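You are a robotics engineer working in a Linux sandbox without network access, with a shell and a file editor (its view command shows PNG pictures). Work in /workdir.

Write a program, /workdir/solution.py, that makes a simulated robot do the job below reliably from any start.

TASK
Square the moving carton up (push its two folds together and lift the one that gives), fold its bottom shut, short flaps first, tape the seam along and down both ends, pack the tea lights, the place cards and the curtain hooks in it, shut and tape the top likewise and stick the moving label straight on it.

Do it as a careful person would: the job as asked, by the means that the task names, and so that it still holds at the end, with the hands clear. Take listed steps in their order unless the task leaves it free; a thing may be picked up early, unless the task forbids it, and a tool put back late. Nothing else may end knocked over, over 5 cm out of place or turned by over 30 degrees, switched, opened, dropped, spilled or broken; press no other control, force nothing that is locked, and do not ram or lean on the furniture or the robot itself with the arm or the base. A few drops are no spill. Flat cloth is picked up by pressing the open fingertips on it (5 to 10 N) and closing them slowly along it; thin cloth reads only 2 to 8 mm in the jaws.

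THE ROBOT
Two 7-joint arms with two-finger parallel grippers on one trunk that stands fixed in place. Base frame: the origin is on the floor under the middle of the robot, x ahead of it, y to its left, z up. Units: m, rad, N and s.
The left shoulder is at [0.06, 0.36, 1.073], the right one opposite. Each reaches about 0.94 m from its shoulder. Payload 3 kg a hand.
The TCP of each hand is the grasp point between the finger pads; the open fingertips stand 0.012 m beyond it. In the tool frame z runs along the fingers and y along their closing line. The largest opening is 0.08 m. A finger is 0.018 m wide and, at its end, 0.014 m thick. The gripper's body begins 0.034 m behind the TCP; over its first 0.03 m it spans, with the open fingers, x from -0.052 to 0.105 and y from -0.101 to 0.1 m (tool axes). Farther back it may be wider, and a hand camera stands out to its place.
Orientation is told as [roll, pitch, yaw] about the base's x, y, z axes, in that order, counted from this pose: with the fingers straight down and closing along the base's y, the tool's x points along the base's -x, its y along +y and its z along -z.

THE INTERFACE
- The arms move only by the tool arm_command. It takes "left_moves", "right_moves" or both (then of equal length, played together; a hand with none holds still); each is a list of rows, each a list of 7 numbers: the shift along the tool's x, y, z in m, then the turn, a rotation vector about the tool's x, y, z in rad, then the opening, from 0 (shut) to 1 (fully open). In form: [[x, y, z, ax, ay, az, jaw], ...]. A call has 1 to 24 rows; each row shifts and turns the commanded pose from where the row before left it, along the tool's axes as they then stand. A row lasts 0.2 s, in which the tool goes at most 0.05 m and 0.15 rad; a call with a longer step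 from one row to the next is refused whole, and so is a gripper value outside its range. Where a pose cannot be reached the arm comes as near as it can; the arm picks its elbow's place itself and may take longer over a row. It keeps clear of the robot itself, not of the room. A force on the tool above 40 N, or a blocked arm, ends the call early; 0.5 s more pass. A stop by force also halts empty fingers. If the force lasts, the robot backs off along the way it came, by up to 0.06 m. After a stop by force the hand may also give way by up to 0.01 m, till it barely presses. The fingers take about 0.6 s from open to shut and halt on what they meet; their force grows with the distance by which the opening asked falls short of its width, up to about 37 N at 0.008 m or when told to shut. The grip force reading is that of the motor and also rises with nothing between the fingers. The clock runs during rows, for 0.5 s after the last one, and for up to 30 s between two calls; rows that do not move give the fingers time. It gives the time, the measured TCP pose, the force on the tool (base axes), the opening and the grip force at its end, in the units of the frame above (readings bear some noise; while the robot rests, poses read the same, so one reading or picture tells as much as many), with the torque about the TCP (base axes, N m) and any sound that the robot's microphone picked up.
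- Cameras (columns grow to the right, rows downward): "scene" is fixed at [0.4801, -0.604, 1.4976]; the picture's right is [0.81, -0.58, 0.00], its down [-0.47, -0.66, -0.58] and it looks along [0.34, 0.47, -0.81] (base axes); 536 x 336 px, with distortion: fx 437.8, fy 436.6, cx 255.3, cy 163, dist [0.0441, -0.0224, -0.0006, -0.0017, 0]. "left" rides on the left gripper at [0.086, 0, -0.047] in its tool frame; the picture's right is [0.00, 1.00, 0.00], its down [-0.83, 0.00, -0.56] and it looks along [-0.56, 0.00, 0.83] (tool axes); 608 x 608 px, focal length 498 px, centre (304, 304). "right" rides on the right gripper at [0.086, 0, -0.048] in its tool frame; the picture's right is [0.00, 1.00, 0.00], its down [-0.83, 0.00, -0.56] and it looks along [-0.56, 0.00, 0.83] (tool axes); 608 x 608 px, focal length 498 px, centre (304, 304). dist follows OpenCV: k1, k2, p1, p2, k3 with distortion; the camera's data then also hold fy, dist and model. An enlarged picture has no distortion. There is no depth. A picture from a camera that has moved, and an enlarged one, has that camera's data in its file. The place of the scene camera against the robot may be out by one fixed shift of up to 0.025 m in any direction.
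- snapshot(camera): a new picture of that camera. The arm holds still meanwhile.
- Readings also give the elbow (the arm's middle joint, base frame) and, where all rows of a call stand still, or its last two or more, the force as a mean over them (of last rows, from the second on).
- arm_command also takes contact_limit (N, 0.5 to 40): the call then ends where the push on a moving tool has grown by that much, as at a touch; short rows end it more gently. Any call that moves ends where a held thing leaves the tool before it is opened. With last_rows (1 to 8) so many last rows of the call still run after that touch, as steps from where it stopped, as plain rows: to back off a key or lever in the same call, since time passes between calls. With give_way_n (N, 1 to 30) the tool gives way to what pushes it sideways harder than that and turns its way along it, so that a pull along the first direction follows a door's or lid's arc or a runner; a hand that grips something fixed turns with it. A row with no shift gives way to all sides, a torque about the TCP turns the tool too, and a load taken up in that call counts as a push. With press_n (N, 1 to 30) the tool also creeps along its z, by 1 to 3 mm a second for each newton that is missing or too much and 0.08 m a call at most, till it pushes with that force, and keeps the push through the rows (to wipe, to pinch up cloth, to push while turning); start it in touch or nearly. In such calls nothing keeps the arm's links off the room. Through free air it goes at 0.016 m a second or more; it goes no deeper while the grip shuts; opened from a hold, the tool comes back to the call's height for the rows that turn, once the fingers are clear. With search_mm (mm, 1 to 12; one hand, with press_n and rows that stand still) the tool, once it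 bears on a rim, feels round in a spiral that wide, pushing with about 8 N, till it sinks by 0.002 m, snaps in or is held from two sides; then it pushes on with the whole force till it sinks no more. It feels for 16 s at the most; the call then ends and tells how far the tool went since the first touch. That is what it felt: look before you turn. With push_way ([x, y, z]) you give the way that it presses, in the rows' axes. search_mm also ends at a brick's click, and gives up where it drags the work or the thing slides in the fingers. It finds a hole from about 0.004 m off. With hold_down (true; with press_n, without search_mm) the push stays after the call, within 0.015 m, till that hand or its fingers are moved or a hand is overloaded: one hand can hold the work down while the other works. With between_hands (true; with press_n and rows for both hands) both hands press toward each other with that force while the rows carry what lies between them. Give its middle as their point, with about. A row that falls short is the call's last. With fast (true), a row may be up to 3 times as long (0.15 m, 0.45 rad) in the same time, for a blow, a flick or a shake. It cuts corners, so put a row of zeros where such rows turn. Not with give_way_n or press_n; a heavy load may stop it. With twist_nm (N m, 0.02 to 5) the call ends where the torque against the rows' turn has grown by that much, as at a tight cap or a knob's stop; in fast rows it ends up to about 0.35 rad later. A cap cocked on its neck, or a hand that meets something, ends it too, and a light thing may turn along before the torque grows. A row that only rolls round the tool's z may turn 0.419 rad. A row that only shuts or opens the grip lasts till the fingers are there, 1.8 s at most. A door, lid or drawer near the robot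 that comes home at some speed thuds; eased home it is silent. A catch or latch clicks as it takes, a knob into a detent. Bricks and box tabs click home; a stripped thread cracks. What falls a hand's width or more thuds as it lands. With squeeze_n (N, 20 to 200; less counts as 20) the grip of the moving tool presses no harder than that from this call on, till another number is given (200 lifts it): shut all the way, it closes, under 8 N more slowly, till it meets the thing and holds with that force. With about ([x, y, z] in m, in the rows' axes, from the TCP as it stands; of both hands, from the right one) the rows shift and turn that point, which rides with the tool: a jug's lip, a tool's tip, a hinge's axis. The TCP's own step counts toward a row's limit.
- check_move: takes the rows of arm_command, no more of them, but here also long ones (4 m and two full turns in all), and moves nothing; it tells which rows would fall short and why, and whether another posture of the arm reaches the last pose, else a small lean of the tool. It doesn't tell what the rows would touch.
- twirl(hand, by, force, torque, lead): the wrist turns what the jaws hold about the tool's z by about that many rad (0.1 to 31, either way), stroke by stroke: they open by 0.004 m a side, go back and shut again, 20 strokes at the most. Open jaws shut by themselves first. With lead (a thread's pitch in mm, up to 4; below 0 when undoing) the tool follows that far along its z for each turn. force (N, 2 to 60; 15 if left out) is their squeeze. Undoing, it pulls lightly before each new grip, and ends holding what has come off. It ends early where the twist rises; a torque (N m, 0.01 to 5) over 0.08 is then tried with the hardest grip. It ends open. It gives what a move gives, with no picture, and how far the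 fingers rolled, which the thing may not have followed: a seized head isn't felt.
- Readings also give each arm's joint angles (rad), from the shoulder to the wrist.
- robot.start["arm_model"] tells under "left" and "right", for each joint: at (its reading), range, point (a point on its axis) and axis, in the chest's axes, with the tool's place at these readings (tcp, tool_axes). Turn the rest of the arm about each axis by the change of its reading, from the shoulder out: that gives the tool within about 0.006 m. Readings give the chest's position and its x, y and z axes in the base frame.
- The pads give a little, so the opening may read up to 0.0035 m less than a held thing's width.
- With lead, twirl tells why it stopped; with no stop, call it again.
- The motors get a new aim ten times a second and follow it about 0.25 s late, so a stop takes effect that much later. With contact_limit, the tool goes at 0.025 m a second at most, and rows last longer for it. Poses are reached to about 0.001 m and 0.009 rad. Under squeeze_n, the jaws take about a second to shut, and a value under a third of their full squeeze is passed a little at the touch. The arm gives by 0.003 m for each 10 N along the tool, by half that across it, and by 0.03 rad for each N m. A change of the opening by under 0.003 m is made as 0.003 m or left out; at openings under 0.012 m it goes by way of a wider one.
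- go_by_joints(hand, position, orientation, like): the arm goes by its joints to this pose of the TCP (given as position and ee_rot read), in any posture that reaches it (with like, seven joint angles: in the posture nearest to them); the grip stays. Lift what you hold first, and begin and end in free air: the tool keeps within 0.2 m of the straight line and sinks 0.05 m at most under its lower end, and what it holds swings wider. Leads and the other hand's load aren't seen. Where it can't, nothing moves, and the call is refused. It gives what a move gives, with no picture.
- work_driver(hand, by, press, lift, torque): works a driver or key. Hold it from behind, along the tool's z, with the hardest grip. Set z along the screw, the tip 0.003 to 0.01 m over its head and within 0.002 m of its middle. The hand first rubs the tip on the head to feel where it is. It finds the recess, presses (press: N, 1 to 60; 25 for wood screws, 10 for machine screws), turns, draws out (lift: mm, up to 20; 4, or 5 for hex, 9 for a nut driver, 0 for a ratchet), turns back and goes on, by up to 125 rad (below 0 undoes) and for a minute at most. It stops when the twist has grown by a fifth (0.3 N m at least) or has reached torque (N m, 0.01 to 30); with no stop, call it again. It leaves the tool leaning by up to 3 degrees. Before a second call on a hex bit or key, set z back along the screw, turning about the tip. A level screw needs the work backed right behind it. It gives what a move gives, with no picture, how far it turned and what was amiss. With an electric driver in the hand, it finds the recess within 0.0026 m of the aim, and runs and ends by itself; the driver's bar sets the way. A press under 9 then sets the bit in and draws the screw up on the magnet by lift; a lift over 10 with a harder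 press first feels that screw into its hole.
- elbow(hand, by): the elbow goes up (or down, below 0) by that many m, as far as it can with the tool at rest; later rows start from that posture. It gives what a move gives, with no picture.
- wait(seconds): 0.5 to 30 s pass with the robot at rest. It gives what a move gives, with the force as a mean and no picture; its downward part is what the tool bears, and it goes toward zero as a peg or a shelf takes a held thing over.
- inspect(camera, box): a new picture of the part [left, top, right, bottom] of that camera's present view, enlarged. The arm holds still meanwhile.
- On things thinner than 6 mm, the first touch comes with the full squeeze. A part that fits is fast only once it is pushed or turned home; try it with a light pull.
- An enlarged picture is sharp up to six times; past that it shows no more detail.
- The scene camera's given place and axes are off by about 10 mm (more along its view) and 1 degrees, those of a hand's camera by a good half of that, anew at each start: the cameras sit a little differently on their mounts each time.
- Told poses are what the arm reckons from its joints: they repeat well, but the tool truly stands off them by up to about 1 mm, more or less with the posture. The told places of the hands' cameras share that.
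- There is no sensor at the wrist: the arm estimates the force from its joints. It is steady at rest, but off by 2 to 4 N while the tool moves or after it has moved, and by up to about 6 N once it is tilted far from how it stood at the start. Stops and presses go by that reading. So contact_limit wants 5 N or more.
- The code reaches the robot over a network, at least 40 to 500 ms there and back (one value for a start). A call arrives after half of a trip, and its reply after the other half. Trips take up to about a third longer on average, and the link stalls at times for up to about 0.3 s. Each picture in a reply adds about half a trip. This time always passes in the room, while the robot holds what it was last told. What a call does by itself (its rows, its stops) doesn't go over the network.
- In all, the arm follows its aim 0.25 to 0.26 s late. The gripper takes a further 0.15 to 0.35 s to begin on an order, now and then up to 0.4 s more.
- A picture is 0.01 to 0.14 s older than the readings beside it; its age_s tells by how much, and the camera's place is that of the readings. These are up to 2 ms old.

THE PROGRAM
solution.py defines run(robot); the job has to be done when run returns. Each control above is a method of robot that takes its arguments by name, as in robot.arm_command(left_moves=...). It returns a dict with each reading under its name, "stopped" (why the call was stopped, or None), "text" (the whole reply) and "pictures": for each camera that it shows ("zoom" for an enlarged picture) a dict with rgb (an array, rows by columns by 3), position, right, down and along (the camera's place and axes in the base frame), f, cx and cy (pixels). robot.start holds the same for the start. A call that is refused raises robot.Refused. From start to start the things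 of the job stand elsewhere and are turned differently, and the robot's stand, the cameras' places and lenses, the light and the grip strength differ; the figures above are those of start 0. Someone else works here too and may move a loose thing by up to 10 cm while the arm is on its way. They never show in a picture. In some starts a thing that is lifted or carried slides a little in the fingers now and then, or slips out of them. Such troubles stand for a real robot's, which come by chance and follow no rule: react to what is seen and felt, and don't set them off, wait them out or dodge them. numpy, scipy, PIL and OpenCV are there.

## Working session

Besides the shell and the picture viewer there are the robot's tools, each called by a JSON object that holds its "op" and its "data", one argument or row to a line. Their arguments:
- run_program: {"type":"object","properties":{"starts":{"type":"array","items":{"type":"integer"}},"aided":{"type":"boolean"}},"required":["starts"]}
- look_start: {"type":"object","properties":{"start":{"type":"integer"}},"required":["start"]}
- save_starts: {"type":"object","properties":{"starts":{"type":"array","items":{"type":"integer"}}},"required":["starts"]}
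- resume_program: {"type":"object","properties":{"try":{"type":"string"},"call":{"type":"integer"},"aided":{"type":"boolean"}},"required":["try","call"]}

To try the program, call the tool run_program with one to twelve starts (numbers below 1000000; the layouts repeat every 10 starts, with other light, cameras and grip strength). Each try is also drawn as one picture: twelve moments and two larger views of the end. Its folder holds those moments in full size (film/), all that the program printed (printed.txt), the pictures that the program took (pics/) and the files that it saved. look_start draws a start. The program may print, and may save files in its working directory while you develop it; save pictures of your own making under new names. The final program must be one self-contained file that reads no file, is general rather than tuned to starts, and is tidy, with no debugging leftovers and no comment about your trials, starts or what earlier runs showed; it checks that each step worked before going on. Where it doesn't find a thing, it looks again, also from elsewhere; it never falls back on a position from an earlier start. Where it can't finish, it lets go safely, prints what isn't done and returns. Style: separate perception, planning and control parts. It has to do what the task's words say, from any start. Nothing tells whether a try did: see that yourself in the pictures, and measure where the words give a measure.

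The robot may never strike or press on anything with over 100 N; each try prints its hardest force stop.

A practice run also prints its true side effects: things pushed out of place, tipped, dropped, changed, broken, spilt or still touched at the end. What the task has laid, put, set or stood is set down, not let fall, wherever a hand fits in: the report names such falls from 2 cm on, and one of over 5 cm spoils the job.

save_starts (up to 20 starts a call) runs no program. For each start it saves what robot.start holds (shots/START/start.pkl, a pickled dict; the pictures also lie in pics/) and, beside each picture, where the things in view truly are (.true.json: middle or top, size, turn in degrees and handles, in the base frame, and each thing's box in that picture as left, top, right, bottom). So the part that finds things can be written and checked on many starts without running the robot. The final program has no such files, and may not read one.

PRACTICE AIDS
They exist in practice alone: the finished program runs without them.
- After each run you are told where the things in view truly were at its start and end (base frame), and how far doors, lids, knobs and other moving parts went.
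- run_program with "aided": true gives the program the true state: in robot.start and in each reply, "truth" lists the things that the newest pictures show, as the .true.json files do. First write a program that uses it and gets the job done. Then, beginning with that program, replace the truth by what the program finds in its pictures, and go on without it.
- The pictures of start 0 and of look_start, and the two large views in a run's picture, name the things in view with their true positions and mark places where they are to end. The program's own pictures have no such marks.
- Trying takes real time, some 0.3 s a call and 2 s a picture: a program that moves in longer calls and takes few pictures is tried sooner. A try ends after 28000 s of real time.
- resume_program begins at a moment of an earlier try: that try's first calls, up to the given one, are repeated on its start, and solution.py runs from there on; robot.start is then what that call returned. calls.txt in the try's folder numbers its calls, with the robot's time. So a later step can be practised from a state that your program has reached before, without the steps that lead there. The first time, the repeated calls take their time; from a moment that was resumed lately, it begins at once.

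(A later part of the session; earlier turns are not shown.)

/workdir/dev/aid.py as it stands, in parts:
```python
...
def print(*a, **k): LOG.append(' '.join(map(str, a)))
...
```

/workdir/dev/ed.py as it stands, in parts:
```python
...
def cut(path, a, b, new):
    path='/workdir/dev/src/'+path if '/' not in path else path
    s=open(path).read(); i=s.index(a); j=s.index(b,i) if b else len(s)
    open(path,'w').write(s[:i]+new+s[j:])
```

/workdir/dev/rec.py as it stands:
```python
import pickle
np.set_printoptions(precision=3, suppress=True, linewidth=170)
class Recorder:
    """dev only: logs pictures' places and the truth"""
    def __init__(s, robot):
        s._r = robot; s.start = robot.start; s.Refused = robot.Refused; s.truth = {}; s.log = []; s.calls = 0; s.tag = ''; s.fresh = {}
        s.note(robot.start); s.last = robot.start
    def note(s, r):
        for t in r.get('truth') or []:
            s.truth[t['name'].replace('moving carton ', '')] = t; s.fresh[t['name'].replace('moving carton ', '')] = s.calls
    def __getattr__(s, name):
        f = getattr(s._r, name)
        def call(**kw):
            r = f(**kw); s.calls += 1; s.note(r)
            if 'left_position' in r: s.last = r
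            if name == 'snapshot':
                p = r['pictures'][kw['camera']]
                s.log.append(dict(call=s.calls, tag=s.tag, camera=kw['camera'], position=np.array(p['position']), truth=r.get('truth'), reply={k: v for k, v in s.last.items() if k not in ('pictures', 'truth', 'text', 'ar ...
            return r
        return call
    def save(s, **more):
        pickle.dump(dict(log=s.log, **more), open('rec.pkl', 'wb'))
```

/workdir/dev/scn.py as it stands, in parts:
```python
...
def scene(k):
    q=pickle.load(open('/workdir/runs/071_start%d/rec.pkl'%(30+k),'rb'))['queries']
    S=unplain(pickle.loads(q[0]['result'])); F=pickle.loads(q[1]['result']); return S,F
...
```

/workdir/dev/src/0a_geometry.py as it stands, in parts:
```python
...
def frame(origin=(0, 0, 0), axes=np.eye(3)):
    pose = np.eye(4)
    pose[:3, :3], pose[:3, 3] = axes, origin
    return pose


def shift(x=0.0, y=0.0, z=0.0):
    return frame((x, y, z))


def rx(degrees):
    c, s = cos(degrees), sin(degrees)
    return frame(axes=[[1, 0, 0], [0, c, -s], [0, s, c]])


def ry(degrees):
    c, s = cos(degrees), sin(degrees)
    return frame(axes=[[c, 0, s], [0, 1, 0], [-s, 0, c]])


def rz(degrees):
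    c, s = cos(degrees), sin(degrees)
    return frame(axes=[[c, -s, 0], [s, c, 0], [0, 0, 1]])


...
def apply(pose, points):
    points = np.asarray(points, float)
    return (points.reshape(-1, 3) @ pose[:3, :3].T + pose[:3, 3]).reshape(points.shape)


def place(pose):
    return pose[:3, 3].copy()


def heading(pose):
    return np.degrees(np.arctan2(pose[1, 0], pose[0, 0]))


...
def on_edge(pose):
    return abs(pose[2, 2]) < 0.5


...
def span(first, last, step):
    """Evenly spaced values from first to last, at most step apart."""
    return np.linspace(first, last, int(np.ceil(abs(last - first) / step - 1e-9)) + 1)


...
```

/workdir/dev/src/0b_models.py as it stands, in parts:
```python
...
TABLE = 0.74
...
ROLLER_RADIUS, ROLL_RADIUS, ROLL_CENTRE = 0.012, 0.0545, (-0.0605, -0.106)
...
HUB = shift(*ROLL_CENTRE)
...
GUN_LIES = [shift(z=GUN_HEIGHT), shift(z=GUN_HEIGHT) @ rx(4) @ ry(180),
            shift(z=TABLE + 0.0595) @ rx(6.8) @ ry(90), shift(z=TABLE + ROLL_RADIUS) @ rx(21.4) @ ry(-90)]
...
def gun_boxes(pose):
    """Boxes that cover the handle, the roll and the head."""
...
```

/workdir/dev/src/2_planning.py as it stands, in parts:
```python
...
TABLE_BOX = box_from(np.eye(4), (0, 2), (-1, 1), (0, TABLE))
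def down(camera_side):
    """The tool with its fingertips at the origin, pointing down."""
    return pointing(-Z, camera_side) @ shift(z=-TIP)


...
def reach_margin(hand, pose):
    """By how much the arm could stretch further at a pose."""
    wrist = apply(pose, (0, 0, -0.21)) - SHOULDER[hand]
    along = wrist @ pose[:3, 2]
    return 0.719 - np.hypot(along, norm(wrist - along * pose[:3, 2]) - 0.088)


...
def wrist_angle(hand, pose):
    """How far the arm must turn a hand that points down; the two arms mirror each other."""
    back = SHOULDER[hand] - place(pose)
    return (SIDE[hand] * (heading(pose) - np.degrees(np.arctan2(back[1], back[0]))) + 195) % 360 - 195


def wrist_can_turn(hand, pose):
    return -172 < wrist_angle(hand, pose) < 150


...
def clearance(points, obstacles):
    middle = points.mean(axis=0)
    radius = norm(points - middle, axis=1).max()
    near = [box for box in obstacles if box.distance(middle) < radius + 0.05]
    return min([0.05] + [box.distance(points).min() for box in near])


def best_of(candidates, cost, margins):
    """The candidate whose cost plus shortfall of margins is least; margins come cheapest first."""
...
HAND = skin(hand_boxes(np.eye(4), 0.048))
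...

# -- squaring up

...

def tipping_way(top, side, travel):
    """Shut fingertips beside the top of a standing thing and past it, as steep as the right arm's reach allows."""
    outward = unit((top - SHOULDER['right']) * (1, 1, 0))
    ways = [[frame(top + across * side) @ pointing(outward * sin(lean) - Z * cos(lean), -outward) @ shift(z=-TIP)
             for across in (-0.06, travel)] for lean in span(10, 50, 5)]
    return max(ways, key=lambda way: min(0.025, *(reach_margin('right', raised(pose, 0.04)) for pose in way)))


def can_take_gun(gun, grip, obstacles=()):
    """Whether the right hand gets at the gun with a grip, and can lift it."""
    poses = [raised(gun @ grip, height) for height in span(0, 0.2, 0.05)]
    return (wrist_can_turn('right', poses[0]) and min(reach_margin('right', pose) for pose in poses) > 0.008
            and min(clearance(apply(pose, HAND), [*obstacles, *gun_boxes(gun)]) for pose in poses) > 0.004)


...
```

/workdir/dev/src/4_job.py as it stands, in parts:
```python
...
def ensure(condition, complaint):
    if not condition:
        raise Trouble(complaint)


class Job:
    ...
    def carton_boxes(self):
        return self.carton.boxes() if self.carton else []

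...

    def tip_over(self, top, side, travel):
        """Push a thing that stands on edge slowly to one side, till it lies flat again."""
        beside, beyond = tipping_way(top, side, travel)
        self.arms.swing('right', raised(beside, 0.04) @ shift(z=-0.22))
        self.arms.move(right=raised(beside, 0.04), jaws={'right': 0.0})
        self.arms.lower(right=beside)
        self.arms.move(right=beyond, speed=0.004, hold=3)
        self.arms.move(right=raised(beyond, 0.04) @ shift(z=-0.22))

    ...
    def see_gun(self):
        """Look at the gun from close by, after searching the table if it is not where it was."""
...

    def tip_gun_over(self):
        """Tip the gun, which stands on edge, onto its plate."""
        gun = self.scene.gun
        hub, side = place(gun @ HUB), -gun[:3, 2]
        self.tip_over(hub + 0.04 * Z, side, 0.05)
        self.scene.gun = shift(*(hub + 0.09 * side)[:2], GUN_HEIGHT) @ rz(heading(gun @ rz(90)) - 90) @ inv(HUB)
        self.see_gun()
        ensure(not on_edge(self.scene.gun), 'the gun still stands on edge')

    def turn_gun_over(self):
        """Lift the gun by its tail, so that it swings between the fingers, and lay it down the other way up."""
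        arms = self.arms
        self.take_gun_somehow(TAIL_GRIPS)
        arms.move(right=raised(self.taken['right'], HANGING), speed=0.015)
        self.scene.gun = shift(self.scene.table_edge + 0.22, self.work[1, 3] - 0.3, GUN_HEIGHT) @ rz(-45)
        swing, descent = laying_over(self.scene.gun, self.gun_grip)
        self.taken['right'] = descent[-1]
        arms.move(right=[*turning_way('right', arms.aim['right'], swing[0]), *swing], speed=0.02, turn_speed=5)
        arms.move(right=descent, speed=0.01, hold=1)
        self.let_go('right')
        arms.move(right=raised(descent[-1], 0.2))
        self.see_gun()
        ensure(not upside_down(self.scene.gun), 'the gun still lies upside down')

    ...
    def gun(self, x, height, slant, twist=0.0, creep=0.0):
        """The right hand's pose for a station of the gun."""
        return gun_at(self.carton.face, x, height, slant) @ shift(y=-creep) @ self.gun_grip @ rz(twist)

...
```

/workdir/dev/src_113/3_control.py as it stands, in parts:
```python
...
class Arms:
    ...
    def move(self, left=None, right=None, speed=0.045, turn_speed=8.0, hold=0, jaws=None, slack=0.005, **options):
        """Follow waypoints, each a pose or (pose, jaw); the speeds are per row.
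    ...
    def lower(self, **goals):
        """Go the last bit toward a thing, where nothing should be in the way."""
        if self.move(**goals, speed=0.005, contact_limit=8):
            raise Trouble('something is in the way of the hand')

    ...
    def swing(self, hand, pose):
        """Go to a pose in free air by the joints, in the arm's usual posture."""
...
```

```bash
cd /workdir; export OMP_NUM_THREADS=1 OPENBLAS_NUM_THREADS=1
cat > /tmp/e.py <<'EOF'
exec(open('dev/ed.py').read())
cut('2_planning.py', 'def tipping_way(', 'def can_take_gun(', '''def plan_tipping(gun, obstacles):
    """The way of a hand that takes an upright gun by its roll and leans it over, if possible toward its plate."""
    hub = frame(place(gun @ HUB)) @ rz(heading(gun @ rz(90)))
    plate_side = -np.sign(gun[:3, 2] @ hub[:3, 1])

    def way(choice):
        side, turn, lean = choice
        edge = hub @ shift(0, side * 0.025, TABLE - hub[2, 3])
        grip = hub @ ry(lean) @ rz(turn) @ shift(z=ROLL_RADIUS - 0.02) @ down(X)
        return [edge @ rx(-side * tilt) @ inv(edge) @ grip for tilt in (0, 15, 30, 45)]

    def margins(choice):
        first, *_, last = way(choice)
        yield from (0 if wrist_can_turn('right', pose) else -1 for pose in (first, last))
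        yield clearance(apply(first, HAND), gun_boxes(gun)[:2]) - 0.008
        for pose in (first, first @ shift(z=-0.15), last, last @ shift(z=-0.15)):
            yield reach_margin('right', pose) - 0.015
            yield clearance(apply(pose, HAND), [TABLE_BOX, *obstacles]) - 0.015

    choices = itertools.product((1, -1), (0, 180), span(-45, 45, 5))
    return way(best_of(choices, lambda choice: 0.01 * (choice[0] != plate_side) + 1e-4 * abs(choice[2]), margins))


''')
cut('4_job.py', '    def tip_over(', '    # -- squaring up', '')
cut('4_job.py', '    def tip_gun_over(', '    def turn_gun_over(', '''    def tip_gun_over(self):
        """Lean the gun, which stands on edge, over and let it slide off the fingers onto its side."""
        arms, way = self.arms, plan_tipping(self.scene.gun, self.carton_boxes())
        arms.swing('right', way[0] @ shift(z=-0.15))
        arms.move(right=way[0] @ shift(z=-0.04), jaws={'right': 1.0})
        arms.lower(right=way[0])
        ensure(0.04 < arms.grip('right', 0.0) < 0.06, 'the fingers missed the roll of tape')
        arms.move(right=way, speed=0.008, turn_speed=3)
        arms.grip('right', 1.0)
        arms.move(right=way[-1] @ shift(z=-0.04), speed=0.004)
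        arms.move(right=way[-1] @ shift(z=-0.15))
        self.see_gun()
        ensure(not on_edge(self.scene.gun), 'the gun still stands on edge')

''')
EOF
python3 /tmp/e.py; cat dev/ed.py; cat dev/build.py; cat dev/gunlog.py dev/two.py; cat runs/115_start104/log.txt | head -30; sed -n 215,250p dev/src/1b_finders.py
```

```text
def sub(path, *pairs):
    path='/workdir/dev/src/'+path if '/' not in path else path
    s=open(path).read()
    for a,b in pairs:
        assert s.count(a)==1,(a,s.count(a)); s=s.replace(a,b)
    open(path,'w').write(s)
def cut(path, a, b, new):
    path='/workdir/dev/src/'+path if '/' not in path else path
    s=open(path).read(); i=s.index(a); j=s.index(b,i) if b else len(s)
    open(path,'w').write(s[:i]+new+s[j:])
"""build.py [final=1] [from=RUN:STEP] [last=N] [call=N] [extra=file] [snap=func] -> solution.py"""
import sys,glob,pickle,base64
o=dict(a.split('=') for a in sys.argv[1:])
src=''.join(open(f).read().rstrip('\n')+'\n\n\n' for f in sorted(glob.glob('/workdir/dev/src/*.py'))).rstrip('\n')+'\n'
if 'final' not in o:
    state,first,call0='',0,0
    if 'from' in o:
        run,first=o['from'].split(':'); first=int(first); d=sorted(glob.glob('/workdir/runs/%s*'%run))[-1]
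        call0,st=pickle.load(open(d+'/rec.pkl','rb'))['states'][first]; state=base64.b64encode(st).decode(); print('resume',d.split('/')[-1],'call',call0)
    call0=int(o.get('call',call0))
    src+='SNAP=%r\n'%o.get('snap','').split(',')+'FIRST,LAST,CALL0=%d,%d,%d\nSTATE=%r\n'%(first,int(o.get('last',99)),call0,state)+open('/workdir/dev/rec.py').read()+open('/workdir/dev/aid.py').read()
    for f in filter(None,o.get('extra','').split(',')): src+=open(f).read()
open('/workdir/solution.py','w').write(src); exec(compile(src,'solution.py','exec'),{'__name__':'__main__'})
def gun_line(self):
    REC.snapshot(camera='scene'); face = self.carton.face; G = inv(face) @ self.arms.pose('right') @ inv(self.gun_grip)
    line = '     roller est (%.0f %.0f %.0f) slant %.1f gap %.4f %.0fN' % (*(place(G) * 1000), np.degrees(np.arctan2(-G[2, 1], G[0, 1])), self.arms.gap('right'), self.arms.grip_force('right'))
    if REC.fresh.get('red tape gun') == REC.calls:
        t = REC.truth['red tape gun']; h, c = apply(inv(face), t['handles'][0]), apply(inv(face), t['centre'])
        def mk(p): return gun_at(np.eye(4), p[0], p[1], p[2] * 100)
        p = least_squares(lambda p: np.r_[(apply(mk(p), (-0.034, -0.2366, 0)) - h)[[0, 2]], (apply(mk(p), (-0.0512, -0.1431, 0)) - c)[[0, 2]]], [0, 0, 0.6]).x
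        line += ' true (%.0f %.0f) slant %.1f y %.0f %.0f' % (p[0] * 1000, p[1] * 1000, p[2] * 100, h[1] * 1000, c[1] * 1000)
    line += ' q4 %.2f off %.1f M %.2f' % (self.arms.reply['right_joint angles'][3], np.degrees(turn_between(self.arms.aim['right'], self.arms.pose('right')))[2], self.arms.reply['right_torque'][1])
    t = REC.truth['moving carton']; print(line, 'cx', t['centre'][0], ' ' * 36)
def wrapped(f):
    def roll(self, *a, **k):
        r = f(self, *a, **k); n = len(LOG); gun_line(self); LOG[n:] = [LOG[-1][:-37] + ' F%s %s' % (np.round(self.arms.force('right')).astype(int), r.replace('heard: ', ''))]; return r
    return roll
Job.draw_gun = wrapped(Job.draw_gun)
ATTEMPTS = 1
_ens = ensure
def ensure(c, m):
    if 'slid too far' not in m: _ens(c, m)
== 8 tape the bottom (call 149, 418 s)
  tape gun p0 r0.12 s0.27 NOTSEEN err (-122 88 -5.3)
  tape gun p1,2,3 r0.40 s0.31 NOTSEEN 
  tape gun p1,2,3 r0.40 s0.42 NOTSEEN 
  tape gun p1,2,3 r0.40 s0.75 moved (81 -256 -78.8) 
  tape gun p1,2,3 r0.40 s0.37 NOTSEEN 
  tape gun p4 r0.12 s0.73 moved (1 -0 0.4) err (-115 9 89.5)
  tape gun p5 r0.12 s0.68 moved (-2 -0 -0.0) err (-117 9 89.5)
   #166 tip_over:1693  | p7 c[ 0.669 -0.203  0.871] y178 t90 w[92] 
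   #168 tip_over:1694  | p8 c[ 0.669 -0.203  0.871] y178 t90 w[92] 
   #171 tip_over:1695  | p9 c[ 0.669 -0.203  0.871] y178 t90 w[92] 
   #173 tip_over:1696  | p10 c[ 0.669 -0.203  0.871] y178 t90 w[92] 
  tape gun p10 r0.12 s0.27 NOTSEEN err (-83 -66 -31.5)
  tape gun p11,12,13 r0.40 s0.25 NOTSEEN err (-145 103 47.0)
  tape gun p11,12,13 r0.40 s0.34 NOTSEEN err (-145 103 47.0)
  tape gun p11,12,13 r0.40 s0.71 moved (41 -153 -48.1) err (-104 -51 88.9)
  tape gun p11,12,13 r0.40 s0.37 NOTSEEN err (-145 103 -43.0)
  tape gun p14 r0.12 s0.73 moved (1 -1 0.2) err (-103 -52 89.1)
   !! #184 the gun still stands on edge ['tip_gun_over:1878', 'lay_gun:1906', 'tape:1987'] [ 0.2  0.2  0.5  1.5 -0.1  1.3 -0.2] [-1.   0.9  0.9  1.1 -0.7  1.4 -1. ]
Could not tape the bottom: the gun still stands on edge
        shape = block_shape(size, PACK_COLOURS[name])
        with suppress(NotSeen):
            pose = find(views, name, shift(*around[:2], level + size[2] / 2), 0.25, 90, others, shape)
            found.append((support(views, shape.at(pose), others), require_footing(Box(pose, size), board)))
    if not found:
        raise NotSeen(f'the {name} cannot be seen')
    return max(found, key=lambda entry: entry[0])[1]


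def find_gripped_pack(views, name, guess):
    """A pack between the fingers, in whose shade its colour tells little."""
    return find(views, name, guess.pose, 0.045, 3, shape=block_shape(guess.size, None), least=0)


def find_gun(views, guess, reach, turn, others=()):
    """The gun with the same side up as in a guess, and how well the pictures bear it out."""
    side = 'gun on edge' if on_edge(guess) else 'plate side' if upside_down(guess) else 'tape gun'
    shape = SHAPES[side].at(inv(HUB))
    hub = find(views, 'tape gun', guess @ HUB, reach, turn, others, shape, 0.58 if side == 'tape gun' else 0.42)
    return hub @ inv(HUB), support(views, shape.at(hub), others)


def find_stray_gun(views, others):
    """The gun anywhere on the right half of the table, turned any way and with any side up."""
    found = []
    for lie in GUN_LIES:
        with suppress(NotSeen):
            found.append(find_gun(views, shift(0.76, -0.48) @ lie @ inv(HUB), 0.4, 180, others))
    if not found:
        raise NotSeen('the tape gun cannot be seen')
    return max(found, key=lambda entry: entry[1])[0]


def find_held_gun(views, hand, grip):
    """The pose of the gun in the hand; it may have slid or swung between the jaws since it was taken with a grip."""
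    def slipped(values):
```

```bash
cd /workdir; export OMP_NUM_THREADS=1 OPENBLAS_NUM_THREADS=1
python3 dev/build.py from=f104:8 last=10 extra=dev/gunlog.py,dev/two.py snap=tip_gun_over; cat dev/ik.py | head -60
cat > /tmp/t.py <<'EOF'
import sys; sys.path.insert(0,'/workdir/dev')
import glob
exec(''.join(open(f).read() for f in sorted(glob.glob('/workdir/dev/src/*.py'))))
rng=np.random.default_rng(0)
for k in range(30):
    lie=GUN_LIES[2+k%2]
    x,y,a=rng.uniform(0.65,0.88),rng.uniform(-0.75,-0.4),rng.uniform(-180,180)
    if k==0: x,y,a=0.84,-0.735,-78
    gun=shift(x,y)@rz(a)@lie@inv(HUB)
    w=plan_tipping(gun,[])
    rm=[reach_margin('right',p) for p in (w[0],w[0]@shift(z=-0.15),w[-1],w[-1]@shift(z=-0.15))]
    print(k%2,np.round([x,y],2),int(a),np.round(rm,3),'lean',int(np.degrees(np.arccos(-w[0][2,2]))),'plate' if (w[-1][:3,2]@gun[:3,2])>0 else 'roll',int(wrist_angle('right',w[0])),round(clearance(apply(w[0],HAND),gun_boxes(gun)[:2]),3),round(clearance(apply(w[-1],HAND),[TABLE_BOX]),3))
EOF
python3 /tmp/t.py
```

```text
resume f104 call 149
import math
exec(open('/workdir/dev/t10.py').read().split("_best=")[0]); exec(open('/workdir/dev/kin.py').read())
_s=pickle.load(open('/workdir/shots/0/start.pkl','rb')); K={h:Kin(_s['arm_model'][h],np.array([0,0,1.073])) for h in HANDS}
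def nat(h,M):
    S=[q for q in K[h].all(M[:3,3],M[:3,:3],n=24) if K[h].fk(q)[2][3][2]>1.05 and q[1]>-1.2 and abs(q[0])<1.6]
    if not S: return 'none'
    mar=lambda q:np.minimum(q-K[h].lo,K[h].hi-q).min()
    q=max(S,key=mar); return '%s lim %.2f elbow %s n=%d'%(np.round(q,1),mar(q),np.round(K[h].fk(q)[2][3],2),len(S))
0 [ 0.84 -0.74] -78 [0.017 0.062 0.105 0.224] lean 25 plate 141 0.05 0.033
1 [ 0.65 -0.47] 148 [0.176 0.144 0.336 0.402] lean 14 plate -67 0.009 0.035
0 [ 0.79 -0.49] 15 [0.065 0.052 0.228 0.33 ] lean 0 plate 63 0.05 0.045
1 [ 0.87 -0.46] -179 [ 0.002 -0.004  0.169  0.285] lean 25 plate -97 0.024 0.029
0 [ 0.85 -0.74] 82 [0.025 0.085 0.058 0.14 ] lean 25 roll -18 0.04 0.033
1 [ 0.69 -0.45] 14 [0.141 0.109 0.302 0.365] lean 14 roll 66 0.009 0.035
0 [ 0.72 -0.6 ] -169 [0.105 0.091 0.26  0.352] lean 0 roll -120 0.05 0.045
1 [ 0.68 -0.52] 52 [0.105 0.055 0.144 0.105] lean 14 roll 22 0.009 0.035
0 [ 0.79 -0.62] 178 [0.032 0.019 0.206 0.32 ] lean 0 roll -108 0.05 0.045
1 [ 0.88 -0.51] 54 [0.016 0.031 0.076 0.126] lean 10 roll 25 -0.021 0.038
0 [ 0.81 -0.61] -131 [0.128 0.213 0.027 0.036] lean 35 plate 23 0.045 0.025
1 [ 0.82 -0.57] -68 [0.072 0.095 0.164 0.255] lean 14 roll 142 0.009 0.035
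0 [ 0.76 -0.44] 156 [0.101 0.087 0.272 0.389] lean 0 roll -72 0.05 0.045
1 [ 0.73 -0.55] -64 [0.202 0.27  0.053 0.026] lean 40 plate -43 0.015 0.017
0 [ 0.79 -0.63] -39 [0.031 0.018 0.205 0.318] lean 0 plate 108 0.05 0.045
1 [ 0.85 -0.67] 44 [0.026 0.07  0.079 0.16 ] lean 19 roll 24 -0.023 0.032
0 [ 0.67 -0.46] 103 [0.228 0.24  0.096 0.041] lean 10 plate -22 0.049 0.041
1 [ 0.71 -0.44] -158 [0.184 0.189 0.32  0.454] lean 14 plate -117 0.009 0.035
0 [ 0.73 -0.7 ] -17 [0.059 0.046 0.237 0.362] lean 0 plate 81 0.05 0.045
1 [ 0.83 -0.67] -161 [0.025 0.05  0.142 0.267] lean 19 plate -129 0.018 0.032
0 [ 0.74 -0.68] -147 [0.162 0.246 0.038 0.034] lean 40 plate 33 0.032 0.021
1 [ 0.78 -0.65] 61 [0.05  0.053 0.038 0.029] lean 4 roll 6 -0.016 0.04
0 [ 0.7  -0.42] -48 [0.168 0.152 0.291 0.35 ] lean 0 plate 133 0.05 0.045
1 [ 0.67 -0.53] 153 [0.153 0.129 0.325 0.421] lean 14 plate -78 0.009 0.035
0 [ 0.75 -0.42] 0 [0.113 0.099 0.29  0.419] lean 0 plate 85 0.05 0.045
1 [ 0.75 -0.53] 178 [0.108 0.102 0.27  0.403] lean 14 plate -101 0.009 0.035
0 [ 0.87 -0.59] 92 [0.098 0.211 0.027 0.074] lean 45 plate -19 0.008 0.017
1 [ 0.76 -0.56] 102 [0.053 0.029 0.123 0.13 ] lean 4 plate -28 -0.006 0.04
0 [ 0.75 -0.49] 76 [0.109 0.095 0.077 0.043] lean 0 plate 3 0.05 0.045
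1 [ 0.86 -0.71] 82 [0.021 0.084 0.047 0.125] lean 25 plate -16 -0.023 0.029
```

{"op": "resume_program", "data": {
  "try": "113_start104",
  "call": 147,
  "aided": true
}}

```text
start 104: the program ran to its end; ended at 635 s after 108 calls; force stops 0; side effects: none; picture: runs/116_start104/film.png
truly, at the start (base frame, m): moving carton middle [0.797, -0.275, 0.742], turned -94.0 degrees; tea lights middle [0.705, -0.086, 0.77], turned -3.0 degrees; moving carton inside top [0.752, -0.272, 0.823], turned -94.0 degrees; place cards middle [0.674, 0.031, 0.764], turned -89.0 degrees; curtain hooks middle [0.759, 0.034, 0.766], turned -80.0 degrees; moving label middle [0.893, -0.003, 0.824], turned -85.0 degrees; moving carton back bottom flap middle [0.695, -0.428, 0.751], turned to 0.0 degrees (shut 90.0, open 0.0); black felt board middle [0.812, -0.001, 0.744], turned -85.0 degrees; moving carton right bottom flap middle [0.697, -0.459, 0.745], turned to -0.0 degrees (shut 90.0, open 0.0); moving carton front bottom flap middle [0.705, -0.269, 0.742], turned to 0.0 degrees (shut 90.0, open 0.0); moving carton left bottom flap middle [0.711, -0.239, 0.748], turned to 0.0 degrees (shut 90.0, open 0.0); red t-shirt middle [0.858, 0.428, 0.772], its own corners (two of the hem, then the upper outer ends) [[0.779, 0.423, 0.741], [0.851, 0.432, 0.741], [0.907, 0.329, 0.741], [0.803, 0.505, 0.741]], the middle of its top edge [0.942, 0.405, 0.745], 20% lying open; label feeder middle [0.919, -0.001, 0.786], turned -85.0 degrees; moving carton back wall middle [0.786, -0.435, 0.751], turned to 178.0 degrees (shut 90.0, open 0.0); moving carton left wall middle [0.799, -0.245, 0.748], turned to 2.0 degrees (shut 90.0, open 0.0)
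truly, at the end (base frame, m): moving carton middle [0.67, -0.202, 0.871], turned 178.0 degrees; tea lights middle [0.705, -0.086, 0.77], turned -3.0 degrees; moving carton inside top [0.667, -0.283, 0.916], turned 178.0 degrees; place cards middle [0.674, 0.031, 0.764], turned -89.0 degrees; curtain hooks middle [0.759, 0.034, 0.766], turned -80.0 degrees; moving label middle [0.893, -0.003, 0.824], turned -85.0 degrees; red tape gun middle [0.8, -0.671, 0.769], turned 7.0 degrees; moving carton back wall middle [0.669, -0.365, 0.871], turned to 87.9 degrees (shut 90.0, open 0.0); moving carton front bottom flap middle [0.668, -0.242, 0.922], turned to 90.3 degrees (shut 90.0, open 0.0); moving carton right bottom flap middle [0.599, -0.279, 0.918], turned to 90.0 degrees (shut 90.0, open 0.0); moving carton back bottom flap middle [0.671, -0.325, 0.922], turned to 90.2 degrees (shut 90.0, open 0.0); moving carton right wall middle [0.558, -0.279, 0.871], turned to 92.1 degrees (shut 90.0, open 0.0); moving carton left bottom flap middle [0.741, -0.288, 0.918], turned to 90.0 degrees (shut 90.0, open 0.0); moving carton left wall middle [0.781, -0.288, 0.871], turned to 92.1 degrees (shut 90.0, open 0.0)
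truly, parts that move: moving carton back bottom flap turns from 90 (shut) to 0 (open) degrees: 0 at the start, 0 to 90.3 on the way, 90.2 at the end; moving carton right bottom flap turns from 90 (shut) to 0 (open) degrees: -0 at the start, -0 to 90 on the way, 90 at the end; moving carton front bottom flap turns from 90 (shut) to 0 (open) degrees: 0 at the start, 0 to 90.3 on the way, 90.3 at the end; moving carton left bottom flap turns from 90 (shut) to 0 (open) degrees: 0 at the start, 0 to 90 on the way, 90 at the end; moving carton back wall turns from 90 (shut) to 0 (open) degrees: 178 at the start, 87.8 to 178 on the way, 87.9 at the end; moving carton left wall turns from 90 (shut) to 0 (open) degrees: 2 at the start, 2 to 92.1 on the way, 92.1 at the end; moving carton right wall turns from 90 (shut) to 0 (open) degrees: 92 at the start, 92 to 92.2 on the way, 92.1 at the end; moving carton back top flap turns from 90 (shut) to 0 (open) degrees: 0.9 at the start, 0.5 to 1.8 on the way, 1 at the end
OK
```

```bash
cd /workdir; cut -c1-170 runs/116_start104/log.txt | head -40
```

```text
== 8 tape the bottom (call 149, 418 s)
  tape gun p0 r0.12 s0.27 NOTSEEN err (-122 88 -5.3)
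  tape gun p1,2,3 r0.40 s0.34 NOTSEEN 
  tape gun p1,2,3 r0.40 s0.44 moved (89 -280 -80.5) 
  tape gun p1,2,3 r0.40 s0.71 moved (81 -256 -78.9) 
  tape gun p1,2,3 r0.40 s0.38 NOTSEEN 
  tape gun p4 r0.12 s0.72 moved (-1 -0 0.1) err (-117 9 89.2)
  tape gun p5 r0.12 s0.72 moved (1 -0 0.0) err (-116 9 89.3)
   #166 tip_gun_over:1881  | p7 c[ 0.669 -0.203  0.871] y178 t90 w[92] 
   #168 tip_gun_over:1882  r LIM7 q[-0.2 1.3 -0.7 0.8 1.2 1.  2. ] | p8 c[ 0.669 -0.203  0.871] y178 t90 w[92] 
   #170 tip_gun_over:1883  r LIM7 q[-0.2 1.3 -0.7 0.8 1.2 1.  2. ] gap 0.0496 | p9 c[ 0.669 -0.203  0.871] y178 t90 w[92] 
   #172 tip_gun_over:1884  | p10 c[ 0.669 -0.203  0.871] y178 t90 w[92] 
   #174 tip_gun_over:1885  | p11 c[ 0.669 -0.203  0.871] y178 t90 w[92] 
   #176 tip_gun_over:1886  | p12 c[ 0.669 -0.203  0.871] y178 t90 w[92] 
   #178 tip_gun_over:1887  | p13 c[ 0.669 -0.203  0.871] y178 t90 w[92] 
  tape gun p13 r0.12 s0.37 NOTSEEN err (-113 -38 82.3)
  tape gun p14,15,16 r0.40 s0.83 moved (73 -195 -71.3) 
  tape gun p14,15,16 r0.40 s0.40 NOTSEEN 
  tape gun p14,15,16 r0.40 s0.30 NOTSEEN 
  tape gun p14,15,16 r0.40 s0.32 NOTSEEN 
  tape gun p17 r0.12 s0.78 moved (2 1 0.4) err (-119 24 0.1)
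   #192 take:1687  gap 0.0218 
  tape gun p18 r0.12 s0.77 moved (-3 2 0.3) err (-113 48 0.0)
   #204 take:1687  gap 0.0218 
  held gun p19 s0.75 [  0.   -2.5 -13. ] -4.0 true [ -0.   -1.8 -13.7] -4.2
  carton p20 s0.59 (0.671 -0.286 0.871|-3) moved (1 -6 -0.2) c91 [86 86 47 51] err (2 -1 -0.7) c-1 [-2, -2, -4, 0] tilt 90
   #215 start_tape:1968  l F[-2 -1 13] e[ 0 -1  7] 
   #216 start_tape:1969  l F[-2 -2 13] e[ 0 -1  7] 
   #217 draw_gun:1958  l F[-5 -1 13] e[-2 -1  7] r F[ 7 -2 -4] e[2 0 1] rip
     roller est (119 0 -45) slant 84.1 gap 0.0218 37N true (121 -46) slant 83.3 y 0 1 q4 1.25 off -1.9 M -0.68 cx 0.667 F[ 7 -2 -4] rip
   #219 draw_gun:1958  l F[-5 -1 13] e[-2 -1  7] r F[ 6 -1 -4] e[1 0 0] 
     roller est (118 -0 -45) slant 83.2 gap 0.0220 38N true (120 -46) slant 82.7 y 0 1 q4 1.27 off -1.9 M -0.74 cx 0.667 F[ 6 -1 -4] 
   #221 draw_gun:1958  l F[-7 -1 13] e[-3 -2  7] r F[ 6  0 -6] e[1 0 0] rip
     roller est (115 -0 0) slant 76.1 gap 0.0220 38N true (117 -0) slant 75.5 y -0 1 q4 1.45 off -1.8 M -0.67 cx 0.666 F[ 6  0 -6] rip, rip
   #223 draw_gun:1958  l F[ 0 -2 11] e[0 0 7] r F[ 3  0 10] e[ 0 -1  6] rip
     roller est (35 -1 14) slant 74.4 gap 0.0224 38N true (40 13) slant 73.0 y -0 -0 q4 1.82 off -1.5 M -0.25 cx 0.669 F[ 3  0 10] rip, rip, rip
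   #225 start_tape:1976  r F[ 2  0 10] e[0 0 6] 
  carton p25 s0.60 (0.671 -0.284 0.871|-3) moved (-1 2 -0.0) c91 [90 90 90 90] err (3 1 0.3) c-1 [0, 0, 0, 0] tilt 90
   #228 finish_tape:1982  r F[ 1  0 10] e[0 0 6] 
   #229 finish_tape:1983  l F[-4  0 20] e[ 0  0 13] r F[1 0 9] e[-1  0  6] 
```

View /workdir/runs/116_start104/film.png

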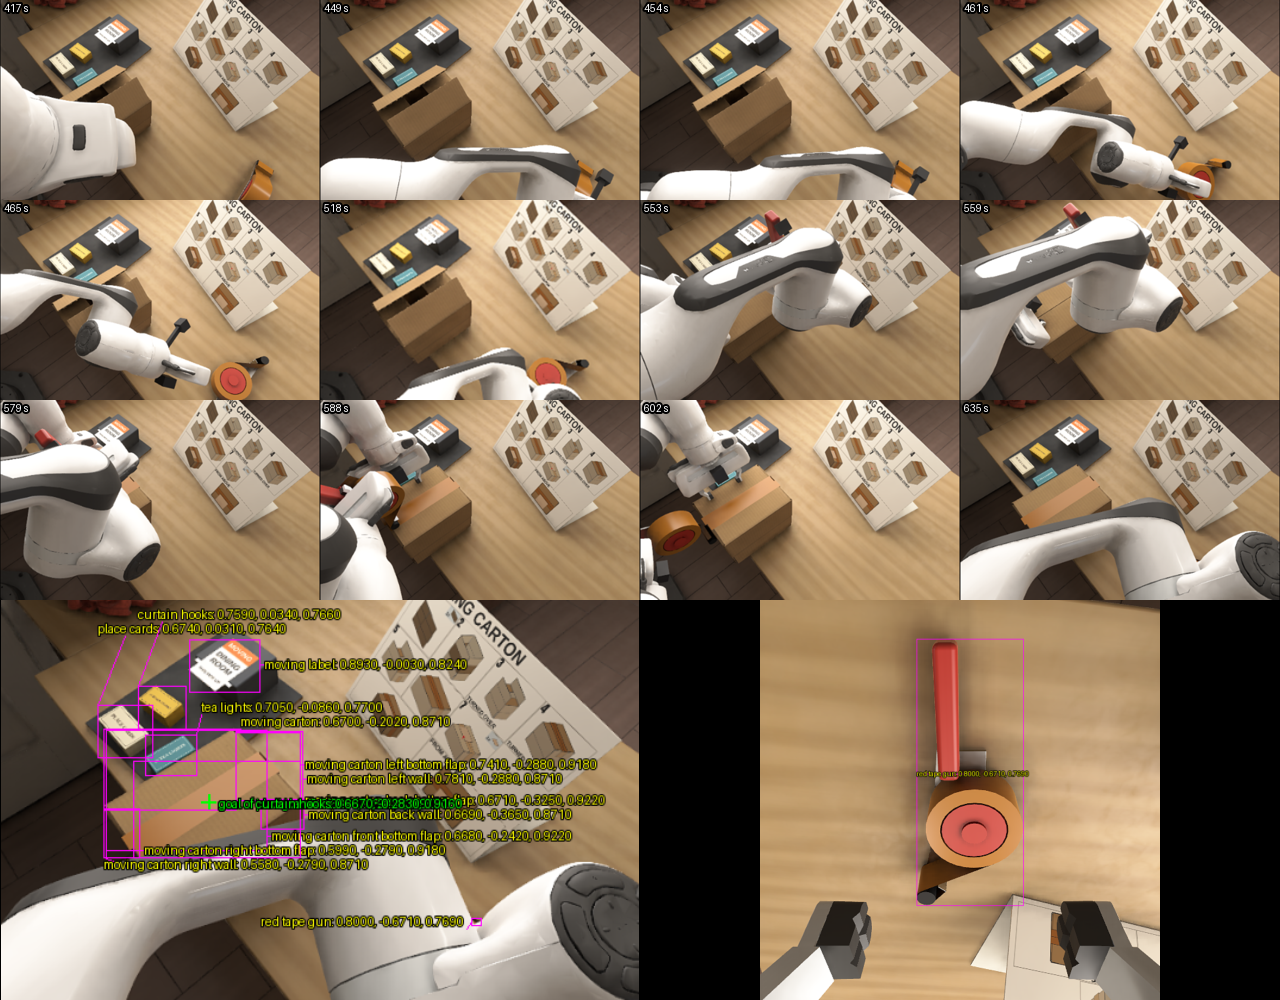

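```bash
cd /workdir; export OMP_NUM_THREADS=1 OPENBLAS_NUM_THREADS=1
cat dev/raw.py; sed -n 1,212p dev/src/1b_finders.py
```

```text
exec(open('dev/scn.py').read())
def rawviews(run,first,count,mount=None,gap=0.08):
    fs=[f for f in sorted(glob.glob('runs/%s/pics/*.png'%run)) if 'scene' not in f and int(os.path.basename(f)[:3])>0][first:first+count] if isinstance(first,int) else [glob.glob('runs/%s/pics/%03d_*.png'%(run,i))[0] for i in first]
    ps=[picture(f) for f in fs]; hs=['left' if 'left' in os.path.basename(f) else 'right' for f in fs]
    tool=[frame(p['position'],Rotation.from_matrix(np.column_stack([p[k] for k in ('right','down','along')])).as_matrix())@inv(CAMERA) for p in ps]
    out=[]
    for i,(p,h) in enumerate(zip(ps,hs)):
        st={h:(tool[i],gap)}; j=i+1 if h=='left' else i-1
        if 0<=j<len(ps) and hs[j]!=h: st[hs[j]]=(tool[j],gap)
        out.append(View(p,h,st,(mount or {}).get(h,np.eye(4))))
    return out
# ---------------------------------------------------------------------------
# Perception: how the cameras sit on the hands
# ---------------------------------------------------------------------------

MOUNT_SPREAD = np.tile([0.005, 0.005, 0.007, 0.5, 0.5, 0.5], 2)


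def remount(views, values):
    """Give the views the mounts that six values for each hand's camera stand for."""
    mounts = {hand: nudge(values[6 * index:][:6]) for index, hand in enumerate(HANDS)}
    for view in views:
        view.remount(mounts[view.hand])
    return mounts


def matched_rays(views):
    """For each pair of views, the rays of the features that both show."""
    sift, features, pairs = cv2.SIFT_create(2500, contrastThreshold=0.015), [], []
    for view in views:
        points, traits = sift.detectAndCompute(cv2.cvtColor(view.rgb, cv2.COLOR_RGB2GRAY), None)
        if len(points) > 2:
            features.append((view, view.rays([point.pt for point in points]), traits))
    for (first, first_rays, first_traits), (second, second_rays, second_traits) in itertools.combinations(features, 2):
        matches = cv2.BFMatcher().knnMatch(first_traits, second_traits, k=2)
        index = np.array([(a.queryIdx, a.trainIdx) for a, b in matches if a.distance < 0.75 * b.distance])
        if len(index):
            pairs.append((first, second, first_rays[index[:, 0]], second_rays[index[:, 1]]))
    return pairs


def mounts_by_features(views):
    """How far each camera sits off its told place: its rays must meet those of the other views."""
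    def misses(scaled, pairs):
        remount(views, scaled * MOUNT_SPREAD)
        for first, second, first_rays, second_rays in pairs:
            rays = first_rays @ first.pose[:3, :3].T, second_rays @ second.pose[:3, :3].T
            normals = np.cross(second.eye - first.eye, rays)
            yield first.f * np.sum(normals[0] * rays[1], axis=1) / np.hypot(*norm(normals, axis=2))

    def residuals(scaled, pairs):
        return np.concatenate([miss / np.sqrt(max(len(miss) / 20, 1)) for miss in misses(scaled, pairs)] + [scaled])

    matches, scaled = matched_rays(views), np.zeros(12)
    for gate in (20, 6, 2.5, 2):
        pairs = [(first, second, first_rays[abs(miss) < gate], second_rays[abs(miss) < gate])
                 for (first, second, first_rays, second_rays), miss in zip(matches, misses(scaled, matches))]
        scaled = least_squares(residuals, scaled, args=(pairs,), loss='soft_l1', f_scale=gate / 4).x
    return scaled * MOUNT_SPREAD


def mounts_by_edges(views, rough, poses, others):
    """The mounts with which all pictures of the things at these poses agree best."""
    def model(values):
        remount(views, values)
        shapes = [SHAPES[name].at(slid(poses[name], change)) for name, change in zip(poses, values[12:].reshape(-1, 3))]
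        return Shape(np.vstack([shape.edges for shape in shapes]), [box for shape in shapes for box in shape.solids])

    spread = [*MOUNT_SPREAD, *(0.01, 0.01, 3) * len(poses)]
    return refine(views, model, spread, others, (8, 6, 4, 3, 2, 2), np.append(rough, np.zeros(3 * len(poses))))[:12]


# ---------------------------------------------------------------------------
# Perception: finding the things
# ---------------------------------------------------------------------------

class NotSeen(Trouble):
    """The pictures do not show a thing."""


def grid(xs, ys, z):
    return np.array([(x, y, z) for x in xs for y in ys])


def outline(*corners):
    return np.vstack([line(*ends) for ends in itertools.pairwise(corners)])


def block_shape(size, colour):
    spots = grid(np.linspace(-0.42, 0.42, 4), (-0.36, 0.36), 0.5) * size
    return Shape.of([Box(np.eye(4), size)], colour=colour, spots=spots)


def gun_shapes():
    """The tape gun from the side of its roll, from the side of its steel plate, and on edge."""
    handle = box_from(np.eye(4), *(np.add(ends, (0.001, -0.001)) for ends in HANDLE))
    rim, core = (ring(HUB @ shift(z=0.024), radius) for radius in (ROLL_RADIUS, 0.038))
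    red = grid([GRIP_SPOT[0]], (-0.19, -0.22, -0.25, -0.285), 0.017)
    red_hub = apply(HUB, grid((-0.024, 0.02), (-0.02, 0.02), 0.024))
    roll_side = Shape.of([handle], rim, core, ring(HUB @ shift(z=0.029), 0.014), ring(shift(z=0.025), ROLLER_RADIUS),
                         colour='red', spots=np.vstack([red, red_hub]))
    plate = outline(*[(x, y, -0.029) for x, y in PLATE + PLATE[:1]])
    rings = np.vstack([rim, core]) * (1, 1, -1)
    beside_plate = rings[rings[:, 0, 0] < PLATE[0][0] - 0.004]
    plate_side = Shape.of([handle], plate, beside_plate, rim[rim[:, 0, 0] > ROLL_CENTRE[0] + 0.025],
                          colour='red', spots=np.vstack([red, red_hub[:2]]) * (1, 1, -1))
    standing = Shape.of([handle], plate, beside_plate, rim, core, colour='red', spots=red * (1, 1, 0))
    standing.solids += [Box(HUB @ rz(turn), (0.076, 0.076, 0.047)) for turn in (0, 30, 60)]
    return roll_side, plate_side, standing


def flat_shape():
    """The flat carton's upper layer, a short and a long wall with two flaps each; the slits count most."""
    lines = []
    for body, reach, fold, flap, slit, low in ((0.047, 0.128, 0.1913, 0.1875, 0.0329, 0.0065),
                                               (0.051, 0.132, -0.1913, -0.1875, 0.0277, 0.0112)):
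        lines += [line((-body, fold, low), (body, fold, low)), line((-reach, flap, 0.002), (-reach, slit, 0.002))]
        for side in (1, -1):
            corners = np.array([(body, flap, low), (reach, flap, low), (reach, slit, 0.012), (body, slit, 0.012)])
            corners[:, 0] *= side
            lines += [outline(*corners)] + 3 * [line(*corners[2:])]
    return Shape.of([], *lines)


SHAPES = {'board': block_shape(BOARD_SIZE, 'dark'), 'label': block_shape((*LABEL_SIZE, 0.0004), 'white'),
          'flat carton': flat_shape(),
          'tape': Shape.of([], *(line((-0.1, y, 0), (0.1, y, 0)) for y in (-0.024, 0.024))),
          **dict(zip(('tape gun', 'plate side', 'gun on edge'), gun_shapes())),
          **{name: block_shape(size, PACK_COLOURS[name]) for name, size in PACK_SIZES.items()}}


def candidates(views, shape, pose, reach, turn, count, others=()):
    """The likeliest poses of a shape that has slid over the table from a pose, but not into other things."""
    placed, size = shape.at(pose), norm(np.ptp(shape.edges[:, 0], axis=0)) / 2
    blur = 3 if size < 0.1 else 6 if reach > 0.05 else 4
    step = 0.0015 * blur * min(1, 1500 * max(norm(view.eye - place(pose)) / view.f for view in views))
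    changes = slides(pose, reach, step, turn, np.degrees(1.3 * step / size))
    for box in others:
        changes = changes[box.distance((changes @ pose)[:, :3, 3]) > 0.01]
    if shape.colour:
        counts = cover(views, placed, changes)
        changes = changes[np.argsort(-counts)[:min(8000 // len(views), np.sum(counts >= 0.6 * counts.max()))]]
    scores, poses = search(views, placed, changes, blur), changes @ pose
    ends = poses[:, :3, 3] + size * np.array([1, -1])[:, None, None] * poses[:, :3, 0]
    for _ in range(count):
        best = np.argmax(scores)
        yield poses[best]
        scores[norm(ends - ends[:, best, None], axis=-1).max(axis=0) < 3 * step] = -np.inf


def fit(views, shape, pose, others):
    """The pose next to a rough one; a fine search tells close parallel edges apart."""
    def refined(start, reaches):
        best = refine(views, lambda values: shape.at(slid(start, values)), (0.01, 0.01, 5), others, reaches)
        return slid(start, best)

    pose = refined(pose, (8, 6, 4))
    changes = slides(pose, 0.005, 0.001, 0, 1)
    return refined(changes[np.argmax(search(views, shape.at(pose), changes, 1, 300))] @ pose, (2, 2))


def require(views, name, shape, others, least):
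    """Make sure that the pictures bear out a shape's edges and its colour."""
    share = support(views, shape, others)
    if shape.colour:
        hits = [view.coloured(shape.spots, shape.colour)[view.sees(shape.spots, others)] for view in views]
        share *= min(1, 2 * sum(map(np.sum, hits)) / max(sum(map(len, hits)), 3))
    if share < least:
        raise NotSeen(f'the {name} cannot be seen')


def find(views, name, guess, reach, turn, others=(), shape=None, least=0.5):
    """The pose of a thing that lies within some distance and angle of a guess."""
    shape = shape or SHAPES[name]
    fits = [fit(views, shape, rough, others) for rough in candidates(views, shape, guess, reach, turn, 4, others)]
    best = max(fits, key=lambda pose: merit(views, shape.at(pose), others, 1))
    require(views, name, shape.at(best), others, least)
    return best


def find_table_edge(views, board):
    xs = board[0, 3] + span(-0.3, -0.18, 0.002)
    edge = Shape.of([], line((0, -0.5, TABLE), (0, 0.35, TABLE)))
    return xs[np.argmax(search(views, edge, np.array([shift(x) for x in xs]), 3))]


def find_all(views):
    """The cameras' mounts, the scene and the flat carton; the things are first found with rough mounts."""
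    rough, roughly = mounts_by_features(views), partial(find, views, least=0.2)
    remount(views, rough)
    board = roughly('board', shift(0.8, 0.15, BOARD_TOP - BOARD_SIZE[2] / 2), 0.22, 30)
    label = roughly('label', board @ shift(0.08, 0, LABEL_HEIGHT - board[2, 3]), 0.1, 25)
    others = [feeder_box(label)]
    poses = {'board': board, 'label': label,
             'tape gun': roughly('tape gun', shift(0.9, -0.55, GUN_HEIGHT) @ rz(-90), 0.25, 55),
             'flat carton': roughly('flat carton', shift(0.75, -0.24, TABLE), 0.2, 35)}
    for name, size in PACK_SIZES.items():
        poses[name] = roughly(name, board @ shift(-0.06, 0, (BOARD_SIZE[2] + size[2]) / 2), 0.17, 90, others)
    mounts = remount(views, mounts_by_edges(views, rough, poses, others))
    poses = {name: fit(views, SHAPES[name], pose, others) for name, pose in poses.items()}
    for name, pose in poses.items():
        require(views, name, SHAPES[name].at(pose), () if name == 'label' else others, 0.5)
    scene = Scene(find_table_edge(views, board), Box(poses['board'], BOARD_SIZE), poses['label'], poses['tape gun'],
                  {name: Box(poses[name], size) for name, size in PACK_SIZES.items()})
    return mounts, scene, poses['flat carton']


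def find_pack(views, name, guess, reach, turn, others):
    shape = block_shape(guess.size, PACK_COLOURS[name])
    return Box(find(views, name, guess.pose, reach, turn, others, shape), guess.size)


def require_footing(pack, board):
    """Make sure that a pack was found at the height of what lies under it."""
    level = BOARD_TOP if board.distance([*pack.pose[:2, 3], BOARD_TOP]) < 0.001 else TABLE
    if abs(pack.pose[2, 3] - pack.size[2] / 2 - level) > 0.001:
        raise NotSeen('a pack does not lie where it seems to')
    return pack


def find_stray_pack(views, name, around, board, others):
    """A pack anywhere around a place, on the board or on the table, on its back or on its side."""
    length, width, height = PACK_SIZES[name]
```

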